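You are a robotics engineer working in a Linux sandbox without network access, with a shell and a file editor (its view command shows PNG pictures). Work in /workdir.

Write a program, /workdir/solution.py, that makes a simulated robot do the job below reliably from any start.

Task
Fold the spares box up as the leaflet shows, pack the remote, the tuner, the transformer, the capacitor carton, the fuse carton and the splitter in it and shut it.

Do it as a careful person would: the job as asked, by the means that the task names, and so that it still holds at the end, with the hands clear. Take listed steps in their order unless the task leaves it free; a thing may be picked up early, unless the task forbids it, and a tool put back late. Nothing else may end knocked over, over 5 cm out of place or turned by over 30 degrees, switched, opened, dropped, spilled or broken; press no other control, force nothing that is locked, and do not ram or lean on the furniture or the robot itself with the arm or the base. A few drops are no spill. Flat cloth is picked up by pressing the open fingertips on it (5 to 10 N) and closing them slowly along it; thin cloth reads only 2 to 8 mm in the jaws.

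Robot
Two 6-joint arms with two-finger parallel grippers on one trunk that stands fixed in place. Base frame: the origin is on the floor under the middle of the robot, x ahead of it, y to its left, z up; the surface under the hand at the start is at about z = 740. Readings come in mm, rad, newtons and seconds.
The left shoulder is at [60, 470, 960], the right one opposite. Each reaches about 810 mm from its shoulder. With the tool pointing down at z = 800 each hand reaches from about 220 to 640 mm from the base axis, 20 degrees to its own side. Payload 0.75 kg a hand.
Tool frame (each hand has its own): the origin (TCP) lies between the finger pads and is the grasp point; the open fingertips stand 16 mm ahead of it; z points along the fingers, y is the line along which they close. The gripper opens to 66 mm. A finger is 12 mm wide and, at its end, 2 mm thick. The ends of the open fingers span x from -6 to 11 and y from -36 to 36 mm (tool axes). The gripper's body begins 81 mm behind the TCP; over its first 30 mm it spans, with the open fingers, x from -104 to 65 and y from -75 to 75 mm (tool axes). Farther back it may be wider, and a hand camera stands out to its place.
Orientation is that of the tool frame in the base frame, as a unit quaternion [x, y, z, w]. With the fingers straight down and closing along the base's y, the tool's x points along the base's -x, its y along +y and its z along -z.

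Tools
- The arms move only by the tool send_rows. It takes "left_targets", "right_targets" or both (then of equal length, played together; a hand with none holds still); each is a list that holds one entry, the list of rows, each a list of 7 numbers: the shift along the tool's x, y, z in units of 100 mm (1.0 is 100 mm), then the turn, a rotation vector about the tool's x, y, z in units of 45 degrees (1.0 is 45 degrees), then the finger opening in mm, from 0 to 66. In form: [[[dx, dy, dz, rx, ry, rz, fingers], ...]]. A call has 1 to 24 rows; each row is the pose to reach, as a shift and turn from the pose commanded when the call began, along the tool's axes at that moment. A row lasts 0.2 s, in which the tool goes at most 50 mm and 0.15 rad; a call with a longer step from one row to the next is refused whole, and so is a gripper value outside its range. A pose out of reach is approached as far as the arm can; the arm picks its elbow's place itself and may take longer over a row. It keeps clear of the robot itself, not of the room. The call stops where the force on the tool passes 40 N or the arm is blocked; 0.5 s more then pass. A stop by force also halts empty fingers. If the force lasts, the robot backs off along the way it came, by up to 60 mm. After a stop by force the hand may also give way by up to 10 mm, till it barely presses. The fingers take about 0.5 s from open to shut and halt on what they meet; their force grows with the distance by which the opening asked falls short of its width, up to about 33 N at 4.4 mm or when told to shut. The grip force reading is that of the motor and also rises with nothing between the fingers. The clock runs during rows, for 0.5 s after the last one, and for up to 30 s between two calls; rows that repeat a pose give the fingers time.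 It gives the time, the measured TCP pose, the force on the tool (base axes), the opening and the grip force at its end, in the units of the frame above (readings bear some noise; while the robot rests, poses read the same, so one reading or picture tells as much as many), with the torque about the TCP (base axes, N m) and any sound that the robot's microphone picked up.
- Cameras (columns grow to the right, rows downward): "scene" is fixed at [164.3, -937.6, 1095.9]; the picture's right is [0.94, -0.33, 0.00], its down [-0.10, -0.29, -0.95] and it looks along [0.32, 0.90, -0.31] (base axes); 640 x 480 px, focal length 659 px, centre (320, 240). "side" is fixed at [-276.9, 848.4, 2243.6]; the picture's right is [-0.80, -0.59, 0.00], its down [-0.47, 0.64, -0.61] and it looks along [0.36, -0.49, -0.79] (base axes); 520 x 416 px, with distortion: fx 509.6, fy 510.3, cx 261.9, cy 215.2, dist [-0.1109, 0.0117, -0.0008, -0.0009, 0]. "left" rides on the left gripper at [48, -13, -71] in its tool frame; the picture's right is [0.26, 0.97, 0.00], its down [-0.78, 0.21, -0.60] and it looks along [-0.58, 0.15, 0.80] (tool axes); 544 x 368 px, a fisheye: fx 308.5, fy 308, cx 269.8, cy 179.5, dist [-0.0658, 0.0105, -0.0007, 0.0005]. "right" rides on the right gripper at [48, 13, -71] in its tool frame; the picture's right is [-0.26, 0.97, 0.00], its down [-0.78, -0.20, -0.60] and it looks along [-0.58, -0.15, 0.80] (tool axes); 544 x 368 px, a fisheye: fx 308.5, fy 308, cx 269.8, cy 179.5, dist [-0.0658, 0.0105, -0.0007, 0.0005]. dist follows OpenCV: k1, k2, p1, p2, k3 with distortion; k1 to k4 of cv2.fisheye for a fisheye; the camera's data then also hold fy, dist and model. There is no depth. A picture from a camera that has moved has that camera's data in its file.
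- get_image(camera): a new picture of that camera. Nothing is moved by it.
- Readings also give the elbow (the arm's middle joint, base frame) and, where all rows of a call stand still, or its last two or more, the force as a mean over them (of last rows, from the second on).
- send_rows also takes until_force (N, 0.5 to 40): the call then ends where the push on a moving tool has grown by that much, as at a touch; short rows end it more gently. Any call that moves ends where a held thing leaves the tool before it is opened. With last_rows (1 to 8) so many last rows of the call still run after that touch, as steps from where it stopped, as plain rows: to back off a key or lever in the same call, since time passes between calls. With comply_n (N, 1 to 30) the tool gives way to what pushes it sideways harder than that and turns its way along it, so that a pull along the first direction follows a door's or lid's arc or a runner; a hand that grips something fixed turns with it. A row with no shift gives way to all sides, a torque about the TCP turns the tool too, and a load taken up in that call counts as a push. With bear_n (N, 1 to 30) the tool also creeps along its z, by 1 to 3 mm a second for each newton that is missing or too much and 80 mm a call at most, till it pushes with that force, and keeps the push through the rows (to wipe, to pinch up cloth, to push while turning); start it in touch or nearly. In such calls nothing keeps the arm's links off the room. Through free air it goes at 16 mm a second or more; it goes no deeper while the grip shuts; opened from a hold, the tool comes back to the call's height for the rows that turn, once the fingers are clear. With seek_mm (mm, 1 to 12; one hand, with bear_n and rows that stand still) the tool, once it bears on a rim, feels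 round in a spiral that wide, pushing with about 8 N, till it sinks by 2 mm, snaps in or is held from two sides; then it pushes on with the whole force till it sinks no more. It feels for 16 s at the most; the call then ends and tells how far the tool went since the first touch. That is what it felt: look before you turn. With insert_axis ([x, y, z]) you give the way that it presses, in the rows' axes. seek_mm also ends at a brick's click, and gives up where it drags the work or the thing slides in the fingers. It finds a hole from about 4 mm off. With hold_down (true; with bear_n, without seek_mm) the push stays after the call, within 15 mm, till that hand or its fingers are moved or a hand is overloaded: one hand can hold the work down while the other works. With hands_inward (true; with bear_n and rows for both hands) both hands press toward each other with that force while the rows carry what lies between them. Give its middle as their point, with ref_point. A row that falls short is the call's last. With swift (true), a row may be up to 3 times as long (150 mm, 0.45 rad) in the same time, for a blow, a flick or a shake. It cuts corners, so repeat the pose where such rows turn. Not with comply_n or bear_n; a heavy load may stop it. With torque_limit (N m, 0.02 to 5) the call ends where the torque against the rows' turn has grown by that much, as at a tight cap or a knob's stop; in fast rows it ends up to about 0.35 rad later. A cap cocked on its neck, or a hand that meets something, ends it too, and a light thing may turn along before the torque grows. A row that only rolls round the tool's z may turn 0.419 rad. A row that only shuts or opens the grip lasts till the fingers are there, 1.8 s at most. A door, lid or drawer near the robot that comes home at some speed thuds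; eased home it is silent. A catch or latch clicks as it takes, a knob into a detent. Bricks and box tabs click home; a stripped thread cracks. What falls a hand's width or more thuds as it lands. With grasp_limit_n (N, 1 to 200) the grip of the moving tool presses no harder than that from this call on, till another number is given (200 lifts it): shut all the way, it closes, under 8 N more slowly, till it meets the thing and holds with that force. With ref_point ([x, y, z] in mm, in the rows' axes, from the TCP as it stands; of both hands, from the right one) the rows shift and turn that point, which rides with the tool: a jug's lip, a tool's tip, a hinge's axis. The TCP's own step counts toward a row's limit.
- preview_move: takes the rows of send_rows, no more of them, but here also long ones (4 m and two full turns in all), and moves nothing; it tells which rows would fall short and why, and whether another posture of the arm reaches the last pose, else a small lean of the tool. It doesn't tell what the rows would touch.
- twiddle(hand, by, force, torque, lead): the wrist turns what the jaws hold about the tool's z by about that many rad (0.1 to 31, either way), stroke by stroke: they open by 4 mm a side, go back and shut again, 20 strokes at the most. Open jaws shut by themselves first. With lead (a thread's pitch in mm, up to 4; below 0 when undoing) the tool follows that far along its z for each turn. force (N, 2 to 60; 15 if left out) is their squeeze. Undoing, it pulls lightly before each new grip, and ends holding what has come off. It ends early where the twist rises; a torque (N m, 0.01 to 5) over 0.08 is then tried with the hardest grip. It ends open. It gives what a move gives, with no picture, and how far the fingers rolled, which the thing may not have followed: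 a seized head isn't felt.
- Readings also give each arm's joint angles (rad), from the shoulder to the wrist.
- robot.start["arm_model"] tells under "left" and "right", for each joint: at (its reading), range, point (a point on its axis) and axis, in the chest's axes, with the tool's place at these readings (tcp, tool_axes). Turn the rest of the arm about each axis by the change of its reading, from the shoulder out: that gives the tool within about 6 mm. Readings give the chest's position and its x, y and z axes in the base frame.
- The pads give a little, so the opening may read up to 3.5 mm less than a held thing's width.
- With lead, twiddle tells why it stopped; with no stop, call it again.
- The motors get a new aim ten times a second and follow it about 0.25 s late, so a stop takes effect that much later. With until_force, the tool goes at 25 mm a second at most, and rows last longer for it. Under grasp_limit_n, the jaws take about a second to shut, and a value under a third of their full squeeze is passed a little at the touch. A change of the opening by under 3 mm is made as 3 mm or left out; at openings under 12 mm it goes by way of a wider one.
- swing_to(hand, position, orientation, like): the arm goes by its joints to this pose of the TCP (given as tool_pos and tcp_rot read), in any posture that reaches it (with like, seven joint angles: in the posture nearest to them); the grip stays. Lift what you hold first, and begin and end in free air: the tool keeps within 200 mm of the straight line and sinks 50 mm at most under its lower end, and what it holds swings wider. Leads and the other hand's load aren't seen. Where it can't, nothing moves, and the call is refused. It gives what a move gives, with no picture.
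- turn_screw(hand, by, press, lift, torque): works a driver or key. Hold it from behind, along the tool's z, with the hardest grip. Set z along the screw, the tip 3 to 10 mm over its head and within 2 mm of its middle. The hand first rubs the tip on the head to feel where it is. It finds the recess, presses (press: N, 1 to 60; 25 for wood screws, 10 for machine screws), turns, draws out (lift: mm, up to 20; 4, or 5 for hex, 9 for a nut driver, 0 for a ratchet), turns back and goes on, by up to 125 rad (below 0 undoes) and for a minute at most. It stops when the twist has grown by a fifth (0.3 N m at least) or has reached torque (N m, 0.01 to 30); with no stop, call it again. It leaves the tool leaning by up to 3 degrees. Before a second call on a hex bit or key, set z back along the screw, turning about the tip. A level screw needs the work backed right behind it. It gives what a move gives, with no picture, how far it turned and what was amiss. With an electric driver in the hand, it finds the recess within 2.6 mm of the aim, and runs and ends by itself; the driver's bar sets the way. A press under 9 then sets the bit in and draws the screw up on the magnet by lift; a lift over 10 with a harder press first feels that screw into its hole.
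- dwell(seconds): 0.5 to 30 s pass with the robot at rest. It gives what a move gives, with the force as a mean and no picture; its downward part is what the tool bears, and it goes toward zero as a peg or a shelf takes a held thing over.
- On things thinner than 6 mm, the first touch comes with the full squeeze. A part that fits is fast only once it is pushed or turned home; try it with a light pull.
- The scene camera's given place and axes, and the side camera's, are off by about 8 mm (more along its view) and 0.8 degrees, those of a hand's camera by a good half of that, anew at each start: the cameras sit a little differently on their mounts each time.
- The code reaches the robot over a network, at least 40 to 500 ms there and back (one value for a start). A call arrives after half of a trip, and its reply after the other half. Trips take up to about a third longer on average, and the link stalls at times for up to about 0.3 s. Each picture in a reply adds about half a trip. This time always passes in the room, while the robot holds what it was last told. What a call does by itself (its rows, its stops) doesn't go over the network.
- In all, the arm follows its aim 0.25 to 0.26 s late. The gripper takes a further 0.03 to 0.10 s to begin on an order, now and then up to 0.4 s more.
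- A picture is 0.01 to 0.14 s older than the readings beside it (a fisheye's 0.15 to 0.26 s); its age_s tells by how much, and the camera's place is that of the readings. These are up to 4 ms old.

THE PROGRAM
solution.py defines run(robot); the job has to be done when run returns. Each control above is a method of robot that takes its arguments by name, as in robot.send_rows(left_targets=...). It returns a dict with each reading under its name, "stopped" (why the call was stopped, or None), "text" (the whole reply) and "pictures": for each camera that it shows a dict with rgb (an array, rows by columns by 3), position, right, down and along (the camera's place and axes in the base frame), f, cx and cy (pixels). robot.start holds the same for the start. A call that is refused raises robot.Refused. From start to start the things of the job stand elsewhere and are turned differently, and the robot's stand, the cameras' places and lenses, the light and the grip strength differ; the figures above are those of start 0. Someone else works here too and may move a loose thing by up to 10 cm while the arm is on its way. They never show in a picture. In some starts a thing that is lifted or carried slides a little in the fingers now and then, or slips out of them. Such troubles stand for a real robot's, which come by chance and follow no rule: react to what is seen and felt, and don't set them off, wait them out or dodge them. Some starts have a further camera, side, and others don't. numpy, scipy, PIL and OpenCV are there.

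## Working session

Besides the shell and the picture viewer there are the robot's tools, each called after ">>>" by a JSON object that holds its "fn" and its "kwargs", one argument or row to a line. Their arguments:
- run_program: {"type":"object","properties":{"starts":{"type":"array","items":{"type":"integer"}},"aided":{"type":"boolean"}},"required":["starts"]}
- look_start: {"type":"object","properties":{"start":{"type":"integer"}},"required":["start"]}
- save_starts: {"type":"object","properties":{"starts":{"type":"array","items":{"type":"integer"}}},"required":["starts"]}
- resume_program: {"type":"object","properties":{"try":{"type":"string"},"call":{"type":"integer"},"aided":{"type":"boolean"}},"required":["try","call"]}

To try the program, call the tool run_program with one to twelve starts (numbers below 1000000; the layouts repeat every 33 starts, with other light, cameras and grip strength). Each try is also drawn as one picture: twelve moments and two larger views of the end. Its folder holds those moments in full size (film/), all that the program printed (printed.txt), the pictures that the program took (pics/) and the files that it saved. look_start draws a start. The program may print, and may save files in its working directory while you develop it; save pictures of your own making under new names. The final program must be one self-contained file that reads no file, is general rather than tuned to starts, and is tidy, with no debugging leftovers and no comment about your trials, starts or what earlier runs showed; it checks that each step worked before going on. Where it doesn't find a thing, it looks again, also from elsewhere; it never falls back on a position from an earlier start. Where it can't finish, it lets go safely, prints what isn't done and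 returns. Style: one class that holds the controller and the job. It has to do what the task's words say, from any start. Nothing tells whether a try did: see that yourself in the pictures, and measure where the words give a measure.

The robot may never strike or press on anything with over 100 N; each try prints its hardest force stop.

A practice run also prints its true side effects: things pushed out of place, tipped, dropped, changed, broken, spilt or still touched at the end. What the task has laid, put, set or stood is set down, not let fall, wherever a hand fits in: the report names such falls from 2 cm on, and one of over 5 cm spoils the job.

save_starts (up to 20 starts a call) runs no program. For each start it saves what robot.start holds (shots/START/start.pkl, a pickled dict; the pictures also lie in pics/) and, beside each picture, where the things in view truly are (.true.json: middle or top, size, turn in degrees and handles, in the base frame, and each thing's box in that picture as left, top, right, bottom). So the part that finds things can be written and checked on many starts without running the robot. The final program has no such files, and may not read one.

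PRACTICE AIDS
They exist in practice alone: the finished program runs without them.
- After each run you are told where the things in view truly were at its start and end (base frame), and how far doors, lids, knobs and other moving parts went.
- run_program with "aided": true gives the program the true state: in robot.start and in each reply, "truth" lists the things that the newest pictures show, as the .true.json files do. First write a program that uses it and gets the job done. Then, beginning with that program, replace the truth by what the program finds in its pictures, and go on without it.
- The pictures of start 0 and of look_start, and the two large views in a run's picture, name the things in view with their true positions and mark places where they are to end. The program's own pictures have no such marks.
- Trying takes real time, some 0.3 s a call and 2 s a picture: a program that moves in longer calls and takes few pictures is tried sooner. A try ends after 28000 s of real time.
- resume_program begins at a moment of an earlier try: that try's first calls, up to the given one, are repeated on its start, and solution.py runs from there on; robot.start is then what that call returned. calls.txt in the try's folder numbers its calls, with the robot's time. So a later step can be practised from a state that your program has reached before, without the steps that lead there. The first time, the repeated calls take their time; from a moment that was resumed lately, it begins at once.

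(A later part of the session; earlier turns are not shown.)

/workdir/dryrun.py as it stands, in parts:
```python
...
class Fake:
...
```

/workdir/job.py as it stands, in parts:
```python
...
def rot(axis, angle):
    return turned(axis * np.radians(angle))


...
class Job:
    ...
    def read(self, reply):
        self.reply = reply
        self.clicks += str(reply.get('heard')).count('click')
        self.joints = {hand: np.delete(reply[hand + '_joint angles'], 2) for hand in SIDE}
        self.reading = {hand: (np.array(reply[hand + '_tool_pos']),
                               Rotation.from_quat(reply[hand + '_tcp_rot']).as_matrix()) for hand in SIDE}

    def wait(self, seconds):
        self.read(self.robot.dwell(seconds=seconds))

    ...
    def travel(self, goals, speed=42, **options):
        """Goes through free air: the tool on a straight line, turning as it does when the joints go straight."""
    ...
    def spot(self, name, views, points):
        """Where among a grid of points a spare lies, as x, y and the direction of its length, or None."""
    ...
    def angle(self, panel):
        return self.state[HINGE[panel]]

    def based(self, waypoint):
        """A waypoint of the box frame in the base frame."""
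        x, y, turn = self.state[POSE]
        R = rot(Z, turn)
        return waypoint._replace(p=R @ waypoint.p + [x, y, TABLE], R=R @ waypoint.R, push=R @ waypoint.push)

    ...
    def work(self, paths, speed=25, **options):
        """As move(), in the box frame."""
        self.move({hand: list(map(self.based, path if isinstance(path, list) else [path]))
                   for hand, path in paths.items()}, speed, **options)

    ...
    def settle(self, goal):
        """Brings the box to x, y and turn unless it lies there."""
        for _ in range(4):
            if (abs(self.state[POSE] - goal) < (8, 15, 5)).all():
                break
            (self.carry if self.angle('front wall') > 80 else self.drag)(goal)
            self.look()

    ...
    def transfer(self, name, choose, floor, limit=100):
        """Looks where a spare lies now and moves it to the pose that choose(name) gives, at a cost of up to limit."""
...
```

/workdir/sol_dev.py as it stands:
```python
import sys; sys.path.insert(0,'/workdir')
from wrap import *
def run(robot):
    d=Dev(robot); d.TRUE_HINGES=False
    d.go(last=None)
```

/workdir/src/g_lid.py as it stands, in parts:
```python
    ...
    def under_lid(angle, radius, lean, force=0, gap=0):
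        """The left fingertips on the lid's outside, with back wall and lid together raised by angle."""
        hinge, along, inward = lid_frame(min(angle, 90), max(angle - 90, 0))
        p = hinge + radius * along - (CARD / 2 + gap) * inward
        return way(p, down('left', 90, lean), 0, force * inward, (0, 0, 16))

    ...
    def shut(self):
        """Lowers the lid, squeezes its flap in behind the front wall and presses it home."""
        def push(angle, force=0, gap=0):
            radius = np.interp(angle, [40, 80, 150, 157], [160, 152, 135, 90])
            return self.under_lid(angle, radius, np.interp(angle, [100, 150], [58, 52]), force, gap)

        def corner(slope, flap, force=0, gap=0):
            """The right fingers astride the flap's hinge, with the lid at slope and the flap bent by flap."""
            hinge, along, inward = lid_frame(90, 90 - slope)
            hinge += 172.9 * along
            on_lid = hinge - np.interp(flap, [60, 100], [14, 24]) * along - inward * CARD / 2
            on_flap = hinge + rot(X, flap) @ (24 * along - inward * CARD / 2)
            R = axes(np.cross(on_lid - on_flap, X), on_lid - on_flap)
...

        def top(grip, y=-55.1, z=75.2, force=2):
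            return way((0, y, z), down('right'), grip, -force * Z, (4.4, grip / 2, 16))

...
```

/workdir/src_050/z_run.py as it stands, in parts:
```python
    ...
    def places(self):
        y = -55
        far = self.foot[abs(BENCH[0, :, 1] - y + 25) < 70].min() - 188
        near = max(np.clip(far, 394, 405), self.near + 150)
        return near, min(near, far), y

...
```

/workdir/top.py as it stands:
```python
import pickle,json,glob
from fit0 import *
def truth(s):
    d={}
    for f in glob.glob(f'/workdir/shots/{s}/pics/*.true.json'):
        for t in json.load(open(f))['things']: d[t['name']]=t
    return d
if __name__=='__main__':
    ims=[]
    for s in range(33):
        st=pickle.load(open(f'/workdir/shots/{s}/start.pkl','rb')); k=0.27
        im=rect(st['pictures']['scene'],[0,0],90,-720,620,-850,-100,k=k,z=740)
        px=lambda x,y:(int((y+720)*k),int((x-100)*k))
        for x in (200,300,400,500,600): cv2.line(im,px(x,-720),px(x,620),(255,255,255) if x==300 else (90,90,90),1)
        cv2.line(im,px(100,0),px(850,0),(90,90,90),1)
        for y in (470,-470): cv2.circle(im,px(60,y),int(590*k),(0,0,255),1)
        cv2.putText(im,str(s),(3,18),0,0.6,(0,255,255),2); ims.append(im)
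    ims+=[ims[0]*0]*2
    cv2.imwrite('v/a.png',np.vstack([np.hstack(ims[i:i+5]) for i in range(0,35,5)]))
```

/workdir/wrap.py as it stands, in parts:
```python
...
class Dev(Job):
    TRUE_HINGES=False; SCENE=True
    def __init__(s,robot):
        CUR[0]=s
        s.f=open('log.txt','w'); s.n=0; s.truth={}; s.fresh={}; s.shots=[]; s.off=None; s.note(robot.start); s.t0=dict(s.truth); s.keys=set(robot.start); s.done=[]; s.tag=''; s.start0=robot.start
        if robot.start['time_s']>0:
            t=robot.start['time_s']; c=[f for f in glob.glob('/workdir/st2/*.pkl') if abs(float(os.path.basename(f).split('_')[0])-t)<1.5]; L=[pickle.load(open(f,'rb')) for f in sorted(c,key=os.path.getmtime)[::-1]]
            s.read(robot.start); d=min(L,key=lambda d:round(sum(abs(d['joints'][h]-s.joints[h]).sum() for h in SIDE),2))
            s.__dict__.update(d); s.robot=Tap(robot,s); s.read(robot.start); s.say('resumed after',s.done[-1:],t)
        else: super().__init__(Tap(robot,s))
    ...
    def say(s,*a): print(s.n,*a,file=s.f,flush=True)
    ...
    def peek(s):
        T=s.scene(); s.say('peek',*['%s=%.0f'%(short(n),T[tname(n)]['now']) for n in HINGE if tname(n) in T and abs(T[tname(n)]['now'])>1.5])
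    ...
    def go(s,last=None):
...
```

```bash
cd /workdir; sed -i 's/    TRUE_HINGES=False; SCENE=True$/    TRUE_HINGES=False; SCENE=True; clicks=0/' wrap.py
```

```text
(no output)
```

>>> {"fn": "resume_program", "kwargs": {
  "try": "061_start44",
  "call": 735,
  "aided": true
}}

```text
start 44: the program ran to its end; ended at 1368 s after 34 calls; force stops 0; side effects: none; picture: runs/063_start44/film.png
truly, at the start (base frame, mm): spares box middle [457.0, -110.0, 741.0], turned -4.0 degrees; remote middle [326.0, 356.0, 749.0], turned 148.0 degrees; spares box inside top [458.0, -108.0, 743.0], turned -4.0 degrees; tuner middle [534.0, -455.0, 748.0], turned -18.0 degrees; transformer middle [470.0, 296.0, 756.0], turned -148.0 degrees; capacitor carton middle [512.0, -356.0, 755.0], turned 43.0 degrees; fuse carton middle [337.0, -362.0, 751.0], turned 148.0 degrees; splitter middle [431.0, -486.0, 750.0], turned 86.0 degrees; spares box left back ear middle [325.0, 14.0, 741.0], turned to 0.0 degrees (shut 90.0, open 0.0); spares box left lid wing middle [342.0, 128.0, 741.0], turned to 0.0 degrees (shut 90.0, open 0.0); spares box left side middle [317.0, -101.0, 741.0], turned to 0.0 degrees (shut 90.0, open 0.0); spares box inner wall middle [446.0, -279.0, 741.0], turned to 0.0 degrees (shut 90.0, open 0.0); spares box back wall middle [465.0, 6.0, 741.0], turned to -0.0 degrees (shut 90.0, open 0.0); spares box wall top middle [448.0, -253.0, 741.0], turned to -0.0 degrees (shut 90.0, open 0.0); spares box lid middle [472.0, 116.0, 741.0], turned to 0.0 degrees (shut 90.0, open 0.0); spares box front wall middle [450.0, -225.0, 741.0], turned to -0.0 degrees (shut 90.0, open 0.0)
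truly, at the end (base frame, mm): spares box middle [391.0, -42.0, 741.0], turned -2.0 degrees; remote middle [392.0, 21.0, 752.0], turned 89.0 degrees; spares box inside top [391.0, -40.0, 743.0], turned -2.0 degrees; tuner middle [462.0, -42.0, 751.0], turned -2.0 degrees; transformer middle [313.0, -35.0, 759.0], turned 173.0 degrees; capacitor carton middle [385.0, -36.0, 758.0], turned -2.0 degrees; fuse carton middle [353.0, -89.0, 754.0], turned 179.0 degrees; splitter middle [424.0, -91.0, 753.0], turned -1.0 degrees; spares box wall top middle [388.0, -130.0, 790.0], turned to 78.3 degrees (shut 90.0, open 0.0); spares box front wall middle [388.0, -134.0, 766.0], turned to 89.5 degrees (shut 90.0, open 0.0); spares box inner wall middle [389.0, -126.0, 767.0], turned to 100.7 degrees (shut 90.0, open 0.0); spares box lid flap middle [389.0, -123.0, 768.0], turned to 90.0 degrees (shut 90.0, open 0.0); spares box back wall middle [393.0, 50.0, 766.0], turned to 90.3 degrees (shut 90.0, open 0.0); spares box lid middle [391.0, -37.0, 788.0], turned to 90.3 degrees (shut 90.0, open 0.0); spares box left back ear middle [303.0, 49.0, 766.0], turned to 89.8 degrees (shut 90.0, open 0.0); spares box right back ear middle [483.0, 44.0, 766.0], turned to 89.8 degrees (shut 90.0, open 0.0)
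truly, parts that move: spares box left back ear turns from 90 (shut) to 0 (open) degrees: 0 at the start, 0 to 90 on the way, 89.8 at the end; spares box left lid wing turns from 90 (shut) to 0 (open) degrees: 0 at the start, 0 to 91.4 on the way, 91.4 at the end; spares box left side turns from 90 (shut) to 0 (open) degrees: 0 at the start, 0 to 0 on the way, 0 at the end; spares box inner wall turns from 90 (shut) to 0 (open) degrees: 0 at the start, 0 to 100.7 on the way, 100.7 at the end; spares box back wall turns from 90 (shut) to 0 (open) degrees: -0 at the start, -0 to 90.5 on the way, 90.3 at the end; spares box wall top turns from 90 (shut) to 0 (open) degrees: -0 at the start, -0 to 78.3 on the way, 78.3 at the end; spares box lid turns from 90 (shut) to 0 (open) degrees: 0 at the start, -0.8 to 90.3 on the way, 90.3 at the end; spares box front wall turns from 90 (shut) to 0 (open) degrees: -0 at the start, -0 to 89.5 on the way, 89.5 at the end
```

```bash
cd /workdir; ./ls2 '063*'; ./lg | grep -E " \. |FIN|FAIL"
```

```text
063_44 68/57 69/89(2,3,g35|-3) 70/108(3,1,g33|-3) 72/122(2,0,g29|-3) 75/124(3,0,g29|-3) 78/121(3,1,g29|-3) 78/96(2,3,g31|-5) 90/90 bW90/89
746 . 5.5 1.2
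748 . 5.4 2.4
750 . 5.2 3.5
752 . 5.7 4.0
754 . 6.2 4.0
769 FINISHED
```

```bash
cd /workdir; sed -i 's/def top(grip, y=-55.1, z=75.2, force=2):/def top(grip, y=-56, z=69, force=2):/' src/g_lid.py; ./build
```

```text
(no output)
```

>>> {"fn": "resume_program", "kwargs": {
  "try": "061_start44",
  "call": 735,
  "aided": true
}}

```text
start 44: the program ran to its end; ended at 1367 s after 34 calls; force stops 0; side effects: none; picture: runs/064_start44/film.png
truly, at the start (base frame, mm): spares box middle [457.0, -110.0, 741.0], turned -4.0 degrees; remote middle [326.0, 356.0, 749.0], turned 148.0 degrees; spares box inside top [458.0, -108.0, 743.0], turned -4.0 degrees; tuner middle [534.0, -455.0, 748.0], turned -18.0 degrees; transformer middle [470.0, 296.0, 756.0], turned -148.0 degrees; capacitor carton middle [512.0, -356.0, 755.0], turned 43.0 degrees; fuse carton middle [337.0, -362.0, 751.0], turned 148.0 degrees; splitter middle [431.0, -486.0, 750.0], turned 86.0 degrees; spares box left back ear middle [325.0, 14.0, 741.0], turned to 0.0 degrees (shut 90.0, open 0.0); spares box left lid wing middle [342.0, 128.0, 741.0], turned to 0.0 degrees (shut 90.0, open 0.0); spares box left side middle [317.0, -101.0, 741.0], turned to 0.0 degrees (shut 90.0, open 0.0); spares box inner wall middle [446.0, -279.0, 741.0], turned to 0.0 degrees (shut 90.0, open 0.0); spares box back wall middle [465.0, 6.0, 741.0], turned to -0.0 degrees (shut 90.0, open 0.0); spares box wall top middle [448.0, -253.0, 741.0], turned to -0.0 degrees (shut 90.0, open 0.0); spares box lid middle [472.0, 116.0, 741.0], turned to 0.0 degrees (shut 90.0, open 0.0); spares box front wall middle [450.0, -225.0, 741.0], turned to -0.0 degrees (shut 90.0, open 0.0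)
truly, at the end (base frame, mm): spares box middle [391.0, -41.0, 741.0], turned -2.0 degrees; remote middle [392.0, 22.0, 752.0], turned 89.0 degrees; spares box inside top [391.0, -39.0, 743.0], turned -2.0 degrees; tuner middle [462.0, -41.0, 751.0], turned -2.0 degrees; transformer middle [312.0, -35.0, 759.0], turned 173.0 degrees; capacitor carton middle [385.0, -35.0, 758.0], turned -2.0 degrees; fuse carton middle [353.0, -88.0, 754.0], turned 179.0 degrees; splitter middle [424.0, -91.0, 753.0], turned -1.0 degrees; spares box wall top middle [388.0, -129.0, 790.0], turned to 78.3 degrees (shut 90.0, open 0.0); spares box front wall middle [388.0, -133.0, 766.0], turned to 89.5 degrees (shut 90.0, open 0.0); spares box inner wall middle [388.0, -126.0, 767.0], turned to 100.7 degrees (shut 90.0, open 0.0); spares box lid flap middle [388.0, -122.0, 767.0], turned to 89.8 degrees (shut 90.0, open 0.0); spares box lid middle [391.0, -36.0, 788.0], turned to 90.5 degrees (shut 90.0, open 0.0); spares box back wall middle [393.0, 50.0, 766.0], turned to 90.3 degrees (shut 90.0, open 0.0); spares box left back ear middle [303.0, 50.0, 766.0], turned to 89.8 degrees (shut 90.0, open 0.0); spares box right back ear middle [483.0, 45.0, 766.0], turned to 89.8 degrees (shut 90.0, open 0.0)
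truly, parts that move: spares box left back ear turns from 90 (shut) to 0 (open) degrees: 0 at the start, 0 to 90 on the way, 89.8 at the end; spares box left lid wing turns from 90 (shut) to 0 (open) degrees: 0 at the start, 0 to 91.4 on the way, 91.4 at the end; spares box left side turns from 90 (shut) to 0 (open) degrees: 0 at the start, 0 to 89.1 on the way, 89.1 at the end; spares box inner wall turns from 90 (shut) to 0 (open) degrees: 0 at the start, 0 to 100.7 on the way, 100.7 at the end; spares box back wall turns from 90 (shut) to 0 (open) degrees: -0 at the start, -0 to 90.5 on the way, 90.3 at the end; spares box wall top turns from 90 (shut) to 0 (open) degrees: -0 at the start, -0 to 78.3 on the way, 78.3 at the end; spares box lid turns from 90 (shut) to 0 (open) degrees: 0 at the start, -0.8 to 90.5 on the way, 90.5 at the end; spares box front wall turns from 90 (shut) to 0 (open) degrees: -0 at the start, -0 to 89.5 on the way, 89.5 at the end
```

>>> {"fn": "resume_program", "kwargs": {
  "try": "061_start26",
  "call": 664,
  "aided": true
}}

```text
start 26: the program ran to its end; ended at 1132 s after 35 calls; force stops 0; side effects: none; picture: runs/065_start26/film.png
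truly, at the start (base frame, mm): spares box middle [296.0, -77.0, 741.0], turned -5.0 degrees; remote middle [387.0, 341.0, 749.0], turned -77.0 degrees; spares box inside top [297.0, -76.0, 743.0], turned -5.0 degrees; tuner middle [518.0, -327.0, 748.0], turned -144.0 degrees; transformer middle [521.0, 325.0, 756.0], turned -177.0 degrees; capacitor carton middle [394.0, -416.0, 755.0], turned -106.0 degrees; fuse carton middle [297.0, -460.0, 751.0], turned -67.0 degrees; splitter middle [310.0, -384.0, 750.0], turned 132.0 degrees; spares box right front ear middle [426.0, -207.0, 741.0], turned to -0.0 degrees (shut 90.0, open 0.0); spares box inner wall middle [281.0, -247.0, 741.0], turned to 0.0 degrees (shut 90.0, open 0.0); reflector screen middle [370.0, -613.0, 785.0], turned -90.0 degrees; spares box wall top middle [284.0, -220.0, 741.0], turned to -0.0 degrees (shut 90.0, open 0.0); spares box back wall middle [307.0, 38.0, 741.0], turned to -0.0 degrees (shut 90.0, open 0.0); spares box front wall middle [286.0, -193.0, 741.0], turned to -0.0 degrees (shut 90.0, open 0.0); spares box left back ear middle [167.0, 50.0, 741.0], turned to 0.0 degrees (shut 90.0, open 0.0); spares box lid middle [316.0, 148.0, 741.0], turned to 0.0 degrees (shut 90.0, open 0.0)
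truly, at the end (base frame, mm): spares box middle [375.0, -38.0, 741.0], turned -1.0 degrees; remote middle [373.0, 21.0, 752.0], turned -91.0 degrees; spares box inside top [375.0, -37.0, 743.0], turned -1.0 degrees; tuner middle [437.0, -39.0, 751.0], turned 177.0 degrees; transformer middle [301.0, -36.0, 759.0], turned 178.0 degrees; capacitor carton middle [363.0, -30.0, 758.0], turned 174.0 degrees; fuse carton middle [336.0, -81.0, 754.0], turned 0.0 degrees; splitter middle [410.0, -82.0, 753.0], turned 179.0 degrees; spares box wall top middle [373.0, -127.0, 790.0], turned to 79.9 degrees (shut 90.0, open 0.0); spares box front wall middle [372.0, -130.0, 766.0], turned to 89.5 degrees (shut 90.0, open 0.0); spares box inner wall middle [373.0, -123.0, 767.0], turned to 99.2 degrees (shut 90.0, open 0.0); spares box lid flap middle [373.0, -119.0, 764.0], turned to 86.2 degrees (shut 90.0, open 0.0); spares box right front ear middle [460.0, -129.0, 766.0], turned to 89.6 degrees (shut 90.0, open 0.0); spares box back wall middle [377.0, 54.0, 766.0], turned to 88.1 degrees (shut 90.0, open 0.0); spares box lid middle [375.0, -32.0, 787.0], turned to 93.7 degrees (shut 90.0, open 0.0); spares box left back ear middle [287.0, 52.0, 766.0], turned to 89.5 degrees (shut 90.0, open 0.0)
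truly, parts that move: spares box right front ear turns from 90 (shut) to 0 (open) degrees: -0 at the start, -67.4 to 151.2 on the way, 89.6 at the end; spares box inner wall turns from 90 (shut) to 0 (open) degrees: 0 at the start, 0 to 108.7 on the way, 99.2 at the end; spares box wall top turns from 90 (shut) to 0 (open) degrees: -0 at the start, -0.2 to 97 on the way, 79.9 at the end; spares box back wall turns from 90 (shut) to 0 (open) degrees: -0 at the start, -0.5 to 90.5 on the way, 88.1 at the end; spares box front wall turns from 90 (shut) to 0 (open) degrees: -0 at the start, -0 to 90.6 on the way, 89.5 at the end; spares box left back ear turns from 90 (shut) to 0 (open) degrees: 0 at the start, -24.4 to 154.6 on the way, 89.5 at the end; spares box lid turns from 90 (shut) to 0 (open) degrees: 0 at the start, -6.2 to 93.7 on the way, 93.7 at the end; spares box lid flap turns from 90 (shut) to 0 (open) degrees: 0 at the start, -13.5 to 118 on the way, 86.2 at the end
```

>>> {"fn": "resume_program", "kwargs": {
  "try": "061_start52",
  "call": 745,
  "aided": true
}}

```text
start 52: the program ran to its end; ended at 1380 s after 35 calls; force stops 0; side effects: none; picture: runs/066_start52/film.png
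truly, at the start (base frame, mm): spares box middle [416.0, -154.0, 741.0], turned 10.0 degrees; remote middle [349.0, 280.0, 749.0], turned 96.0 degrees; spares box inside top [416.0, -153.0, 743.0], turned 10.0 degrees; tuner middle [415.0, -413.0, 748.0], turned 3.0 degrees; transformer middle [586.0, 205.0, 756.0], turned 12.0 degrees; capacitor carton middle [303.0, -404.0, 755.0], turned 79.0 degrees; fuse carton middle [624.0, -367.0, 751.0], turned -78.0 degrees; splitter middle [480.0, -572.0, 750.0], turned 38.0 degrees; spares box left back ear middle [257.0, -67.0, 741.0], turned to 0.0 degrees (shut 90.0, open 0.0); spares box left lid wing middle [246.0, 48.0, 741.0], turned to 0.0 degrees (shut 90.0, open 0.0); spares box back wall middle [395.0, -41.0, 741.0], turned to -0.0 degrees (shut 90.0, open 0.0); spares box lid middle [375.0, 68.0, 741.0], turned to 0.0 degrees (shut 90.0, open 0.0); spares box left side middle [278.0, -180.0, 741.0], turned to 0.0 degrees (shut 90.0, open 0.0); spares box lid flap middle [356.0, 172.0, 741.0], turned to 0.0 degrees (shut 90.0, open 0.0); spares box right lid wing middle [503.0, 95.0, 741.0], turned to 0.0 degrees (shut 90.0, open 0.0); spares box right back ear middle [534.0, -16.0, 741.0], turned to 0.0 degrees (shut 90.0, open 0.0)
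truly, at the end (base frame, mm): spares box middle [394.0, -38.0, 741.0], turned -1.0 degrees; remote middle [394.0, 19.0, 752.0], turned 89.0 degrees; spares box inside top [394.0, -37.0, 743.0], turned -1.0 degrees; tuner middle [464.0, -40.0, 751.0], turned 1.0 degrees; transformer middle [313.0, -36.0, 759.0], turned 1.0 degrees; capacitor carton middle [384.0, -34.0, 758.0], turned -4.0 degrees; fuse carton middle [354.0, -84.0, 754.0], turned -179.0 degrees; splitter middle [428.0, -85.0, 753.0], turned 180.0 degrees; spares box wall top middle [393.0, -127.0, 790.0], turned to 78.7 degrees (shut 90.0, open 0.0); spares box front wall middle [393.0, -130.0, 766.0], turned to 89.5 degrees (shut 90.0, open 0.0); spares box inner wall middle [393.0, -123.0, 767.0], turned to 100.3 degrees (shut 90.0, open 0.0); spares box lid flap middle [393.0, -120.0, 763.0], turned to 88.0 degrees (shut 90.0, open 0.0); spares box left front ear middle [305.0, -125.0, 766.0], turned to 89.6 degrees (shut 90.0, open 0.0); spares box back wall middle [396.0, 53.0, 766.0], turned to 89.9 degrees (shut 90.0, open 0.0); spares box left back ear middle [307.0, 52.0, 766.0], turned to 89.6 degrees (shut 90.0, open 0.0); spares box lid middle [395.0, -33.0, 786.0], turned to 92.2 degrees (shut 90.0, open 0.0)
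truly, parts that move: spares box left back ear turns from 90 (shut) to 0 (open) degrees: 0 at the start, -23.2 to 154.3 on the way, 89.6 at the end; spares box left lid wing turns from 90 (shut) to 0 (open) degrees: 0 at the start, 0 to 154.1 on the way, 90.3 at the end; spares box back wall turns from 90 (shut) to 0 (open) degrees: -0 at the start, -0.5 to 90.5 on the way, 89.9 at the end; spares box lid turns from 90 (shut) to 0 (open) degrees: 0 at the start, -4.2 to 92.2 on the way, 92.2 at the end; spares box left side turns from 90 (shut) to 0 (open) degrees: 0 at the start, 0 to 144.7 on the way, 89.7 at the end; spares box lid flap turns from 90 (shut) to 0 (open) degrees: 0 at the start, -17.7 to 119 on the way, 88 at the end; spares box right lid wing turns from 90 (shut) to 0 (open) degrees: 0 at the start, 0 to 157 on the way, 93.4 at the end; spares box right back ear turns from 90 (shut) to 0 (open) degrees: 0 at the start, -27.1 to 154.6 on the way, 89.6 at the end
```

```bash
cd /workdir; ./ls2 '064*' '065*' '066*'; for d in runs/06[456]*; do grep -E " \. |FIN|FAIL" $d/log.txt | tr '\n' ' '; echo; done
```

```text
064_44 70/57 70/85(2,2,g35|-2) 71/106(2,0,g33|-2) 72/124(2,0,g30|-3) 76/125(2,0,g29|-3) 78/120(4,0,g30|-3) 80/96(2,2,g31|-5) 90/90 bW90/89
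065_26 68/57 70/84(2,2,g35|0) 71/101(3,1,g33|0) 73/113(0,-3,g29|-1) 77/118(1,-3,g29|-2) 81/115(1,-2,g32|-4) 82/95(0,0,g32|-5) 92/89 bW88/87
066_52 67/57 70/81(0,-1,g35|-1) 71/99(0,-1,g33|-2) 73/114(-1,-5,g28|-2) 76/119(1,-3,g28|-3) 79/119(3,-2,g31|-4) 83/94(0,-1,g31|-6) 92/89 bW90/89
746    . 4.0 0.7 748    . 4.6 1.6 750    . 4.6 2.5 752    . 4.8 3.5 754    . 6.6 4.0 769 FINISHED 
675    . 2.4 0.2 677    . 3.0 0.5 680    . 0.8 0.1 682    . 2.7 0.3 684    . 4.3 1.2 699 FINISHED 
756    . 1.3 0.0 758    . 2.1 0.0 761    . 0.3 0.0 763    . 3.4 0.5 765    . 7.3 2.3 780 FINISHED 
```

```bash
cd /workdir; python - <<'E'
def sub(f,a,b):
    s=open(f).read(); assert s.count(a)==1,(f,a,s.count(a)); open(f,'w').write(s.replace(a,b))
sub('src/g_lid.py','''        """Lowers the lid, squeezes its flap in behind the front wall and presses it home."""
        def push(angle, force=0, gap=0):
            radius = np.interp(angle, [40, 80, 150, 157], [160, 152, 135, 90])
''','''        """Lowers the lid, squeezes its flap in behind the front wall and presses it home. A lid that was bent before
        is pushed near its hinge, so that the back wall comes up first."""
        def push(angle, force=0, gap=0):
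            radius = 40 if self.angle('lid') > 25 else np.interp(angle, [40, 80, 150, 157], [160, 152, 135, 90])
''')
E
./build; cat >> wrap.py <<'E'
class Bad(Dev):
    """spoils the first shutting, to practise the second"""
    spoil=True
    def shut(s):
        if not s.spoil: return super().shut()
        s.spoil=False
        push=lambda a,f=0,gap=0: s.under_lid(a, np.interp(a,[40,80,150,157],[160,152,135,130]), np.interp(a,[100,150],[58,52]), f, gap)
        first=s.angle('back wall')+s.angle('lid'); behind=push(first,gap=25)
        s.travel({'left': s.based(behind._replace(p=behind.p + rot(X, min(first, 90)) @ Y * 100))})
        s.work({'left': [behind, push(first + 10)]}, 12, trim=True)
        s.work({'left': [push(a, 1.5 * (a > 90)) for a in np.linspace(first + 10, 177, 10)]}, 8); s.wait(2); s.peek()
        s.work({'left': [push(a, gap=15) for a in (170, 150, 130, 110, 90)] + [push(75, gap=40)]}, 15)
E
sed 's/d=Dev(robot)/d=Bad(robot)/' sol_dev.py > solution.py
```

```text
(no output)
```

>>> {"fn": "resume_program", "kwargs": {
  "try": "061_start52",
  "call": 745,
  "aided": true
}}

```text
start 52: the program ran to its end; ended at 1406 s after 48 calls; force stops 0; side effects: none; picture: runs/067_start52/film.png
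truly, at the start (base frame, mm): spares box middle [416.0, -154.0, 741.0], turned 10.0 degrees; remote middle [349.0, 280.0, 749.0], turned 96.0 degrees; spares box inside top [416.0, -153.0, 743.0], turned 10.0 degrees; tuner middle [415.0, -413.0, 748.0], turned 3.0 degrees; transformer middle [586.0, 205.0, 756.0], turned 12.0 degrees; capacitor carton middle [303.0, -404.0, 755.0], turned 79.0 degrees; fuse carton middle [624.0, -367.0, 751.0], turned -78.0 degrees; splitter middle [480.0, -572.0, 750.0], turned 38.0 degrees; spares box left back ear middle [257.0, -67.0, 741.0], turned to 0.0 degrees (shut 90.0, open 0.0); spares box left lid wing middle [246.0, 48.0, 741.0], turned to 0.0 degrees (shut 90.0, open 0.0); spares box back wall middle [395.0, -41.0, 741.0], turned to -0.0 degrees (shut 90.0, open 0.0); spares box lid middle [375.0, 68.0, 741.0], turned to 0.0 degrees (shut 90.0, open 0.0); spares box left side middle [278.0, -180.0, 741.0], turned to 0.0 degrees (shut 90.0, open 0.0); spares box lid flap middle [356.0, 172.0, 741.0], turned to 0.0 degrees (shut 90.0, open 0.0); spares box right lid wing middle [503.0, 95.0, 741.0], turned to 0.0 degrees (shut 90.0, open 0.0); spares box right back ear middle [534.0, -16.0, 741.0], turned to 0.0 degrees (shut 90.0, open 0.0)
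truly, at the end (base frame, mm): spares box middle [396.0, -38.0, 741.0], turned 0.0 degrees; remote middle [395.0, 20.0, 752.0], turned 90.0 degrees; spares box inside top [396.0, -37.0, 743.0], turned 0.0 degrees; tuner middle [465.0, -38.0, 751.0], turned 2.0 degrees; transformer middle [314.0, -36.0, 759.0], turned 1.0 degrees; capacitor carton middle [385.0, -33.0, 758.0], turned -3.0 degrees; fuse carton middle [356.0, -83.0, 754.0], turned -179.0 degrees; splitter middle [429.0, -83.0, 753.0], turned -180.0 degrees; spares box wall top middle [395.0, -127.0, 790.0], turned to 78.7 degrees (shut 90.0, open 0.0); spares box front wall middle [395.0, -130.0, 766.0], turned to 89.5 degrees (shut 90.0, open 0.0); spares box inner wall middle [395.0, -123.0, 767.0], turned to 100.3 degrees (shut 90.0, open 0.0); spares box lid flap middle [395.0, -120.0, 763.0], turned to 88.5 degrees (shut 90.0, open 0.0); spares box back wall middle [396.0, 53.0, 766.0], turned to 90.3 degrees (shut 90.0, open 0.0); spares box lid middle [396.0, -34.0, 786.0], turned to 91.8 degrees (shut 90.0, open 0.0); spares box left lid wing middle [284.0, -35.0, 767.0], turned to 90.2 degrees (shut 90.0, open 0.0); spares box left side middle [279.0, -38.0, 766.0], turned to 89.7 degrees (shut 90.0, open 0.0)
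truly, parts that move: spares box left back ear turns from 90 (shut) to 0 (open) degrees: 0 at the start, 0 to 90 on the way, 89.8 at the end; spares box left lid wing turns from 90 (shut) to 0 (open) degrees: 0 at the start, 0 to 90.3 on the way, 90.2 at the end; spares box back wall turns from 90 (shut) to 0 (open) degrees: -0 at the start, -0 to 90.5 on the way, 90.3 at the end; spares box lid turns from 90 (shut) to 0 (open) degrees: 0 at the start, -1 to 91.8 on the way, 91.8 at the end; spares box left side turns from 90 (shut) to 0 (open) degrees: 0 at the start, 0 to 89.7 on the way, 89.7 at the end; spares box lid flap turns from 90 (shut) to 0 (open) degrees: 0 at the start, 0 to 120.2 on the way, 88.5 at the end; spares box right lid wing turns from 90 (shut) to 0 (open) degrees: 0 at the start, 0 to 93.4 on the way, 91.7 at the end; spares box right back ear turns from 90 (shut) to 0 (open) degrees: 0 at the start, 0 to 90 on the way, 89.8 at the end
```

```bash
cd /workdir; ./lg | cut -c1-130 | head -70
```

```text
745 resumed after ['pack the splitter'] 1307.3
746 m l (1,358,158) e(1,0,-1) g0
747 m l (0,238,147) e(0,1,-1) g0
750 m l (3,-40,66) e(3,-2,8) g0
752 peek fW=90 Wt=79 iW=100 lid=86 flap=43 nw=90 fs=89 fw=93
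754 m l (1,183,186) e(1,0,1) g0
756 m l (-25,230,290) e(0,0,0) g65 r (-24,-189,290) e(1,1,0) g65
759 LOOK shut the lid 0.67 (409,-32,0) err [0.4 0.5 -0.3] Wt=79/85 *bW=52/52 *lid=49/50 *flap=46/46 fbe=88/84
760 m l (0,140,199) e(0,2,-1) g0
761 m l (3,80,87) e(3,2,0) g0
762 m l (-1,53,68) e(-1,-3,1) g0
763 peek bW=86 lid=78 ns=90 nbe=89 nw=90 fs=89 fbe=89 fw=92
764 m r (0,-88,135) e(0,-1,0) g34
765 m r (0,-79,109) e(0,0,1) g34
766 m r (-1,-74,94) e(-1,0,-2) g34
767 m l (-2,108,38) e(-2,-2,0) g0
768 m l (2,95,37) e(2,2,-1) g0
769 m r (-1,-69,92) e(-1,0,-1) g35 l (0,92,37) e(0,-1,-1) g0
769 . 1.5 0.0
770 peek fW=90 Wt=79 iW=100 bW=89 lid=72 flap=81 nbe=90 fbe=90
771 m r (-1,-66,86) e(-1,-1,-3) g33 l (0,90,38) e(0,-3,0) g0
771 . 1.7 0.0
772 peek fW=90 Wt=79 iW=100 bW=90 lid=72 flap=100 nbe=90 fbe=90
773 !! stopped in row 2 (right hand): the held thing left the tool; the commanded pose is now the measured one stopped in row 2 (r
774 m r (-1,-61,84) e(-1,0,-4) g28 l (3,90,39) e(3,-3,1) g0
774 . 3.2 0.4
775 peek fW=90 Wt=79 iW=100 bW=86 lid=78 flap=118 nbe=89 fbe=89
776 m r (-1,-63,75) e(-1,1,-2) g28 l (3,90,38) e(3,-3,0) g0
776 . 3.8 1.1
777 peek fW=90 Wt=79 iW=100 bW=86 lid=81 flap=120 nbe=89 fbe=89
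778 m r (-1,-65,64) e(-1,1,-2) g32 l (1,89,38) e(1,-4,0) g0
778 . 5.7 2.4
779 peek fW=90 Wt=79 iW=100 bW=88 lid=83 flap=117 nbe=89 fbe=89
780 m r (-1,-56,68) e(-1,0,-1) g31 l (-1,87,38) e(-1,-6,0) g0
781 peek fW=90 Wt=79 iW=100 bW=90 lid=82 flap=95 nbe=90 fbe=90
782 m r (-5,-61,43) e(-5,-1,-8) g66
783 peek fW=90 Wt=79 iW=100 bW=90 lid=92 flap=89 nbe=90 fbe=90
784 m r (0,-60,61) e(0,0,-1) g66 l (-4,107,35) e(-4,-3,-3) g0
785 m l (-2,107,88) e(-2,-3,-2) g0 r (0,-61,89) e(0,-1,-1) g66
787 m l (-26,229,289) e(-1,-1,-1) g66 r (-24,-190,288) e(1,0,-2) g66
790 LOOK shut the lid 0.92 (408,-39,0) err [-0.3 0.1 -0.9] Wt=79/85 *bW=90/89 *lid=92/95 *flap=88/89 fbe=90/84
791 KEPT shut the lid t=1394
793 peek fW=90 Wt=79 iW=100 bW=90 lid=92 flap=88 ns=90 nw=90
793 FINISHED
```

```bash
cd /workdir; cat >> wrap.py <<'E'
def layout(robot):
    from dryrun import truth
    c=[t for t in robot.start['truth'] if t['name']=='spares box'][0]['centre']
    return min(range(33),key=lambda n:np.linalg.norm(np.subtract(truth(n)['spares box']['centre'],c)))
class Under(Dev):
    """lays a spare under the raised lid and forgets it, to practise uncovering"""
    victim='remote'; where=(430,215,20)
    def pack(s,name):
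        if name==s.victim:
            old=s.spares[name].copy(); s.settle(s.places['packing']-90*Y); s.transfer(name,lambda n:np.array(s.where,float),0); s.spares[name]=old; s.say('HIDDEN',name)
        super().pack(name)
E
sed -n 1,8p dryrun.py | cut -c1-200
cat > solution.py <<'E'
import sys; sys.path.insert(0,'/workdir')
from wrap import *
def run(robot):
    n=layout(robot); d={23:Under,24:Under,27:Stress,29:Stress,30:Stress}.get(n,Dev)(robot)
    if n==24: d.victim,d.where='transformer',(350,215,60)
    d.say('LAYOUT',n); d.go()
E
python - <<'E'
from wrap import *
from dryrun import Fake
print([layout(Fake(n)) for n in (23,24,27,3)])
E
```

```text
# kinematic dry run with a perfect robot: reach, limits, row sizes, clearance of platform and table
import pickle,sys,os,importlib
from job import *
from top import truth
BODY=np.array([[4,35,16],[4,-35,16],[0,75,-81],[0,-75,-81],[-104,0,-81],[65,0,-81],[130,0,-140],[0,0,-200]],float)
class Fake:
    Refused=RuntimeError
    def __init__(s,n):
[23, 24, 27, 3]
```

```bash
cd /workdir; rm -rf src_067; cp -r src src_067
```

```text
(no output)
```

>>> {"fn": "run_program", "kwargs": {
  "starts": [56,57,58,60,61,62,63,64,65,51,66,67],
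  "aided": true
}}

```text
start 56: the program ran to its end; ended at 1353 s after 847 calls; force stops 1, the hardest at 53 N; side effects: none; picture: runs/068_start56/film.png
truly, at the start (base frame, mm): spares box middle [359.0, -33.0, 741.0], turned 15.0 degrees; remote middle [504.0, 324.0, 749.0], turned 129.0 degrees; spares box inside top [358.0, -32.0, 743.0], turned 15.0 degrees; tuner middle [288.0, -424.0, 748.0], turned -53.0 degrees; transformer middle [247.0, 340.0, 756.0], turned 91.0 degrees; capacitor carton middle [431.0, -321.0, 755.0], turned 79.0 degrees; fuse carton middle [391.0, -462.0, 751.0], turned 59.0 degrees; splitter middle [504.0, -323.0, 750.0], turned -68.0 degrees; spares box back wall middle [329.0, 79.0, 741.0], turned to -0.0 degrees (shut 90.0, open 0.0); spares box inner wall middle [402.0, -198.0, 741.0], turned to 0.0 degrees (shut 90.0, open 0.0); spares box left front ear middle [253.0, -183.0, 741.0], turned to -0.0 degrees (shut 90.0, open 0.0); spares box left back ear middle [193.0, 42.0, 741.0], turned to 0.0 degrees (shut 90.0, open 0.0); spares box wall top middle [395.0, -172.0, 741.0], turned to -0.0 degrees (shut 90.0, open 0.0); spares box left side middle [223.0, -69.0, 741.0], turned to 0.0 degrees (shut 90.0, open 0.0); spares box front wall middle [388.0, -145.0, 741.0], turned to -0.0 degrees (shut 90.0, open 0.0); reflector screen middle [370.0, -563.0, 785.0], turned -90.0 degrees
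truly, at the end (base frame, mm): spares box middle [381.0, -43.0, 741.0], turned -1.0 degrees; remote middle [384.0, 22.0, 764.0], turned 93.0 degrees; spares box inside top [381.0, -42.0, 743.0], turned -1.0 degrees; tuner middle [448.0, -46.0, 751.0], turned 1.0 degrees; transformer middle [308.0, -40.0, 759.0], turned -2.0 degrees; capacitor carton middle [371.0, -38.0, 758.0], turned -4.0 degrees; fuse carton middle [348.0, -88.0, 754.0], turned 178.0 degrees; splitter middle [414.0, -91.0, 753.0], turned -2.0 degrees; spares box wall top middle [379.0, -132.0, 790.0], turned to 87.3 degrees (shut 90.0, open 0.0); spares box front wall middle [379.0, -135.0, 766.0], turned to 89.4 degrees (shut 90.0, open 0.0); spares box inner wall middle [379.0, -128.0, 766.0], turned to 91.9 degrees (shut 90.0, open 0.0); spares box lid flap middle [380.0, -125.0, 763.0], turned to 88.5 degrees (shut 90.0, open 0.0); spares box left front ear middle [292.0, -130.0, 765.0], turned to 89.6 degrees (shut 90.0, open 0.0); spares box right front ear middle [467.0, -133.0, 766.0], turned to 89.6 degrees (shut 90.0, open 0.0); spares box back wall middle [382.0, 48.0, 766.0], turned to 90.3 degrees (shut 90.0, open 0.0); spares box lid middle [381.0, -39.0, 786.0], turned to 91.8 degrees (shut 90.0, open 0.0)
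truly, parts that move: spares box back wall turns from 90 (shut) to 0 (open) degrees: -0 at the start, -0.4 to 90.5 on the way, 90.3 at the end; spares box inner wall turns from 90 (shut) to 0 (open) degrees: 0 at the start, 0 to 110 on the way, 91.9 at the end; spares box left front ear turns from 90 (shut) to 0 (open) degrees: -0 at the start, -21 to 147.7 on the way, 89.6 at the end; spares box left back ear turns from 90 (shut) to 0 (open) degrees: 0 at the start, -20.9 to 153.6 on the way, 89.8 at the end; spares box wall top turns from 90 (shut) to 0 (open) degrees: -0 at the start, -0.1 to 93.2 on the way, 87.3 at the end; spares box left side turns from 90 (shut) to 0 (open) degrees: 0 at the start, 0 to 143.9 on the way, 90.2 at the end; spares box front wall turns from 90 (shut) to 0 (open) degrees: -0 at the start, -0 to 91.8 on the way, 89.4 at the end; spares box lid flap turns from 90 (shut) to 0 (open) degrees: 0 at the start, -16.9 to 119.2 on the way, 88.5 at the end

start 57: the program ran to its end; ended at 1401 s after 875 calls; force stops 0; side effects: none; picture: runs/068_start57/film.png
truly, at the start (base frame, mm): spares box middle [386.0, -174.0, 741.0], turned 18.0 degrees; remote middle [407.0, 258.0, 749.0], turned 34.0 degrees; spares box inside top [386.0, -172.0, 743.0], turned 18.0 degrees; tuner middle [312.0, -513.0, 748.0], turned 93.0 degrees; transformer middle [555.0, 337.0, 756.0], turned 85.0 degrees; capacitor carton middle [523.0, -450.0, 755.0], turned 36.0 degrees; fuse carton middle [392.0, -426.0, 751.0], turned -91.0 degrees; splitter middle [429.0, -505.0, 750.0], turned -23.0 degrees; spares box back wall middle [350.0, -64.0, 741.0], turned to -0.0 degrees (shut 90.0, open 0.0); spares box lid middle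 [316.0, 41.0, 741.0], turned to 0.0 degrees (shut 90.0, open 0.0); spares box left lid wing middle [190.0, 3.0, 741.0], turned to 0.0 degrees (shut 90.0, open 0.0); spares box left back ear middle [217.0, -108.0, 741.0], turned to 0.0 degrees (shut 90.0, open 0.0); spares box lid flap middle [282.0, 142.0, 741.0], turned to 0.0 degrees (shut 90.0, open 0.0); spares box left side middle [252.0, -218.0, 741.0], turned to 0.0 degrees (shut 90.0, open 0.0); spares box right lid wing middle [439.0, 85.0, 741.0], turned to 0.0 degrees (shut 90.0, open 0.0); spares box right back ear middle [484.0, -21.0, 741.0], turned to 0.0 degrees (shut 90.0, open 0.0)
truly, at the end (base frame, mm): spares box middle [366.0, -38.0, 741.0], turned 0.0 degrees; remote middle [363.0, 22.0, 752.0], turned 91.0 degrees; spares box inside top [366.0, -36.0, 743.0], turned 0.0 degrees; tuner middle [423.0, -36.0, 751.0], turned 178.0 degrees; transformer middle [343.0, 207.0, 756.0], turned -122.0 degrees; capacitor carton middle [523.0, -450.0, 755.0], turned 36.0 degrees; fuse carton middle [392.0, -426.0, 751.0], turned -91.0 degrees; splitter middle [429.0, -505.0, 750.0], turned -23.0 degrees; spares box lid flap middle [367.0, 230.0, 892.0], turned to 57.4 degrees (shut 90.0, open 0.0); spares box lid middle [367.0, 162.0, 822.0], turned to -0.8 degrees (shut 90.0, open 0.0); spares box left lid wing middle [254.0, 154.0, 839.0], turned to 89.2 degrees (shut 90.0, open 0.0); spares box right lid wing middle [478.0, 153.0, 839.0], turned to 92.1 degrees (shut 90.0, open 0.0); spares box wall top middle [366.0, -127.0, 790.0], turned to 78.4 degrees (shut 90.0, open 0.0); spares box front wall middle [366.0, -130.0, 766.0], turned to 89.5 degrees (shut 90.0, open 0.0); spares box inner wall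 middle [366.0, -123.0, 767.0], turned to 100.6 degrees (shut 90.0, open 0.0); spares box left front ear middle [278.0, -126.0, 766.0], turned to 89.6 degrees (shut 90.0, open 0.0)
truly, parts that move: spares box back wall turns from 90 (shut) to 0 (open) degrees: -0 at the start, -0.3 to 90.5 on the way, 37 at the end; spares box lid turns from 90 (shut) to 0 (open) degrees: 0 at the start, -5.7 to 12 on the way, -0.8 at the end; spares box left lid wing turns from 90 (shut) to 0 (open) degrees: 0 at the start, -0.2 to 150.1 on the way, 89.2 at the end; spares box left back ear turns from 90 (shut) to 0 (open) degrees: 0 at the start, -25.1 to 159.2 on the way, 89.9 at the end; spares box lid flap turns from 90 (shut) to 0 (open) degrees: 0 at the start, -15.1 to 101 on the way, 57.4 at the end; spares box left side turns from 90 (shut) to 0 (open) degrees: 0 at the start, 0 to 145.8 on the way, 89.5 at the end; spares box right lid wing turns from 90 (shut) to 0 (open) degrees: 0 at the start, 0 to 155.1 on the way, 92.1 at the end; spares box right back ear turns from 90 (shut) to 0 (open) degrees: 0 at the start, -21.9 to 154.7 on the way, 87.8 at the end

start 58: the program ran to its end; ended at 1346 s after 777 calls; force stops 0; side effects: none; picture: runs/068_start58/film.png
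truly, at the start (base frame, mm): spares box middle [408.0, -158.0, 741.0], turned -1.0 degrees; remote middle [453.0, 283.0, 749.0], turned 64.0 degrees; spares box inside top [408.0, -157.0, 743.0], turned -1.0 degrees; tuner middle [537.0, -400.0, 748.0], turned 58.0 degrees; transformer middle [329.0, 316.0, 756.0], turned -118.0 degrees; capacitor carton middle [375.0, -402.0, 755.0], turned -72.0 degrees; fuse carton middle [491.0, -518.0, 751.0], turned 154.0 degrees; splitter middle [336.0, -550.0, 750.0], turned 52.0 degrees; spares box left back ear middle [271.0, -40.0, 741.0], turned to 0.0 degrees (shut 90.0, open 0.0); spares box left lid wing middle [283.0, 74.0, 741.0], turned to 0.0 degrees (shut 90.0, open 0.0); spares box back wall middle [411.0, -42.0, 741.0], turned to -0.0 degrees (shut 90.0, open 0.0); spares box lid middle [414.0, 68.0, 741.0], turned to 0.0 degrees (shut 90.0, open 0.0); spares box left side middle [268.0, -155.0, 741.0], turned to 0.0 degrees (shut 90.0, open 0.0); spares box inner wall middle [405.0, -328.0, 741.0], turned to 0.0 degrees (shut 90.0, open 0.0); spares box wall top middle [405.0, -301.0, 741.0], turned to -0.0 degrees (shut 90.0, open 0.0); spares box lid flap middle [416.0, 174.0, 741.0], turned to 0.0 degrees (shut 90.0, open 0.0)
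truly, at the end (base frame, mm): spares box middle [392.0, -46.0, 741.0], turned -1.0 degrees; remote middle [393.0, 12.0, 752.0], turned 89.0 degrees; tuner middle [459.0, -48.0, 751.0], turned 179.0 degrees; transformer middle [314.0, -40.0, 759.0], turned 179.0 degrees; capacitor carton middle [379.0, -39.0, 758.0], turned -4.0 degrees; fuse carton middle [355.0, -92.0, 754.0], turned 180.0 degrees; splitter middle [429.0, -93.0, 753.0], turned 0.0 degrees; spares box wall top middle [391.0, -135.0, 790.0], turned to 79.0 degrees (shut 90.0, open 0.0); spares box front wall middle [391.0, -138.0, 766.0], turned to 89.5 degrees (shut 90.0, open 0.0); spares box inner wall middle [391.0, -131.0, 767.0], turned to 100.0 degrees (shut 90.0, open 0.0); spares box lid flap middle [391.0, -128.0, 765.0], turned to 89.1 degrees (shut 90.0, open 0.0); spares box left front ear middle [303.0, -133.0, 766.0], turned to 89.6 degrees (shut 90.0, open 0.0); spares box right front ear middle [478.0, -136.0, 766.0], turned to 89.6 degrees (shut 90.0, open 0.0); spares box back wall middle [394.0, 45.0, 766.0], turned to 90.3 degrees (shut 90.0, open 0.0); spares box lid middle [392.0, -42.0, 787.0], turned to 91.2 degrees (shut 90.0, open 0.0); spares box left back ear middle [304.0, 44.0, 766.0], turned to 89.8 degrees (shut 90.0, open 0.0)
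truly, parts that move: spares box left back ear turns from 90 (shut) to 0 (open) degrees: 0 at the start, -26 to 153.5 on the way, 89.8 at the end; spares box left lid wing turns from 90 (shut) to 0 (open) degrees: 0 at the start, 0 to 158.5 on the way, 93 at the end; spares box back wall turns from 90 (shut) to 0 (open) degrees: -0 at the start, -0.3 to 90.5 on the way, 90.3 at the end; spares box lid turns from 90 (shut) to 0 (open) degrees: 0 at the start, -6.9 to 91.2 on the way, 91.2 at the end; spares box left side turns from 90 (shut) to 0 (open) degrees: 0 at the start, -0.1 to 145.5 on the way, 89.7 at the end; spares box inner wall turns from 90 (shut) to 0 (open) degrees: 0 at the start, 0 to 110.3 on the way, 100 at the end; spares box wall top turns from 90 (shut) to 0 (open) degrees: -0 at the start, -0.2 to 97.5 on the way, 79 at the end; spares box lid flap turns from 90 (shut) to 0 (open) degrees: 0 at the start, -11.9 to 123.5 on the way, 89.1 at the end

start 60: the program ran to its end; ended at 2610 s after 1561 calls; force stops 0; side effects: none; picture: runs/068_start60/film.png
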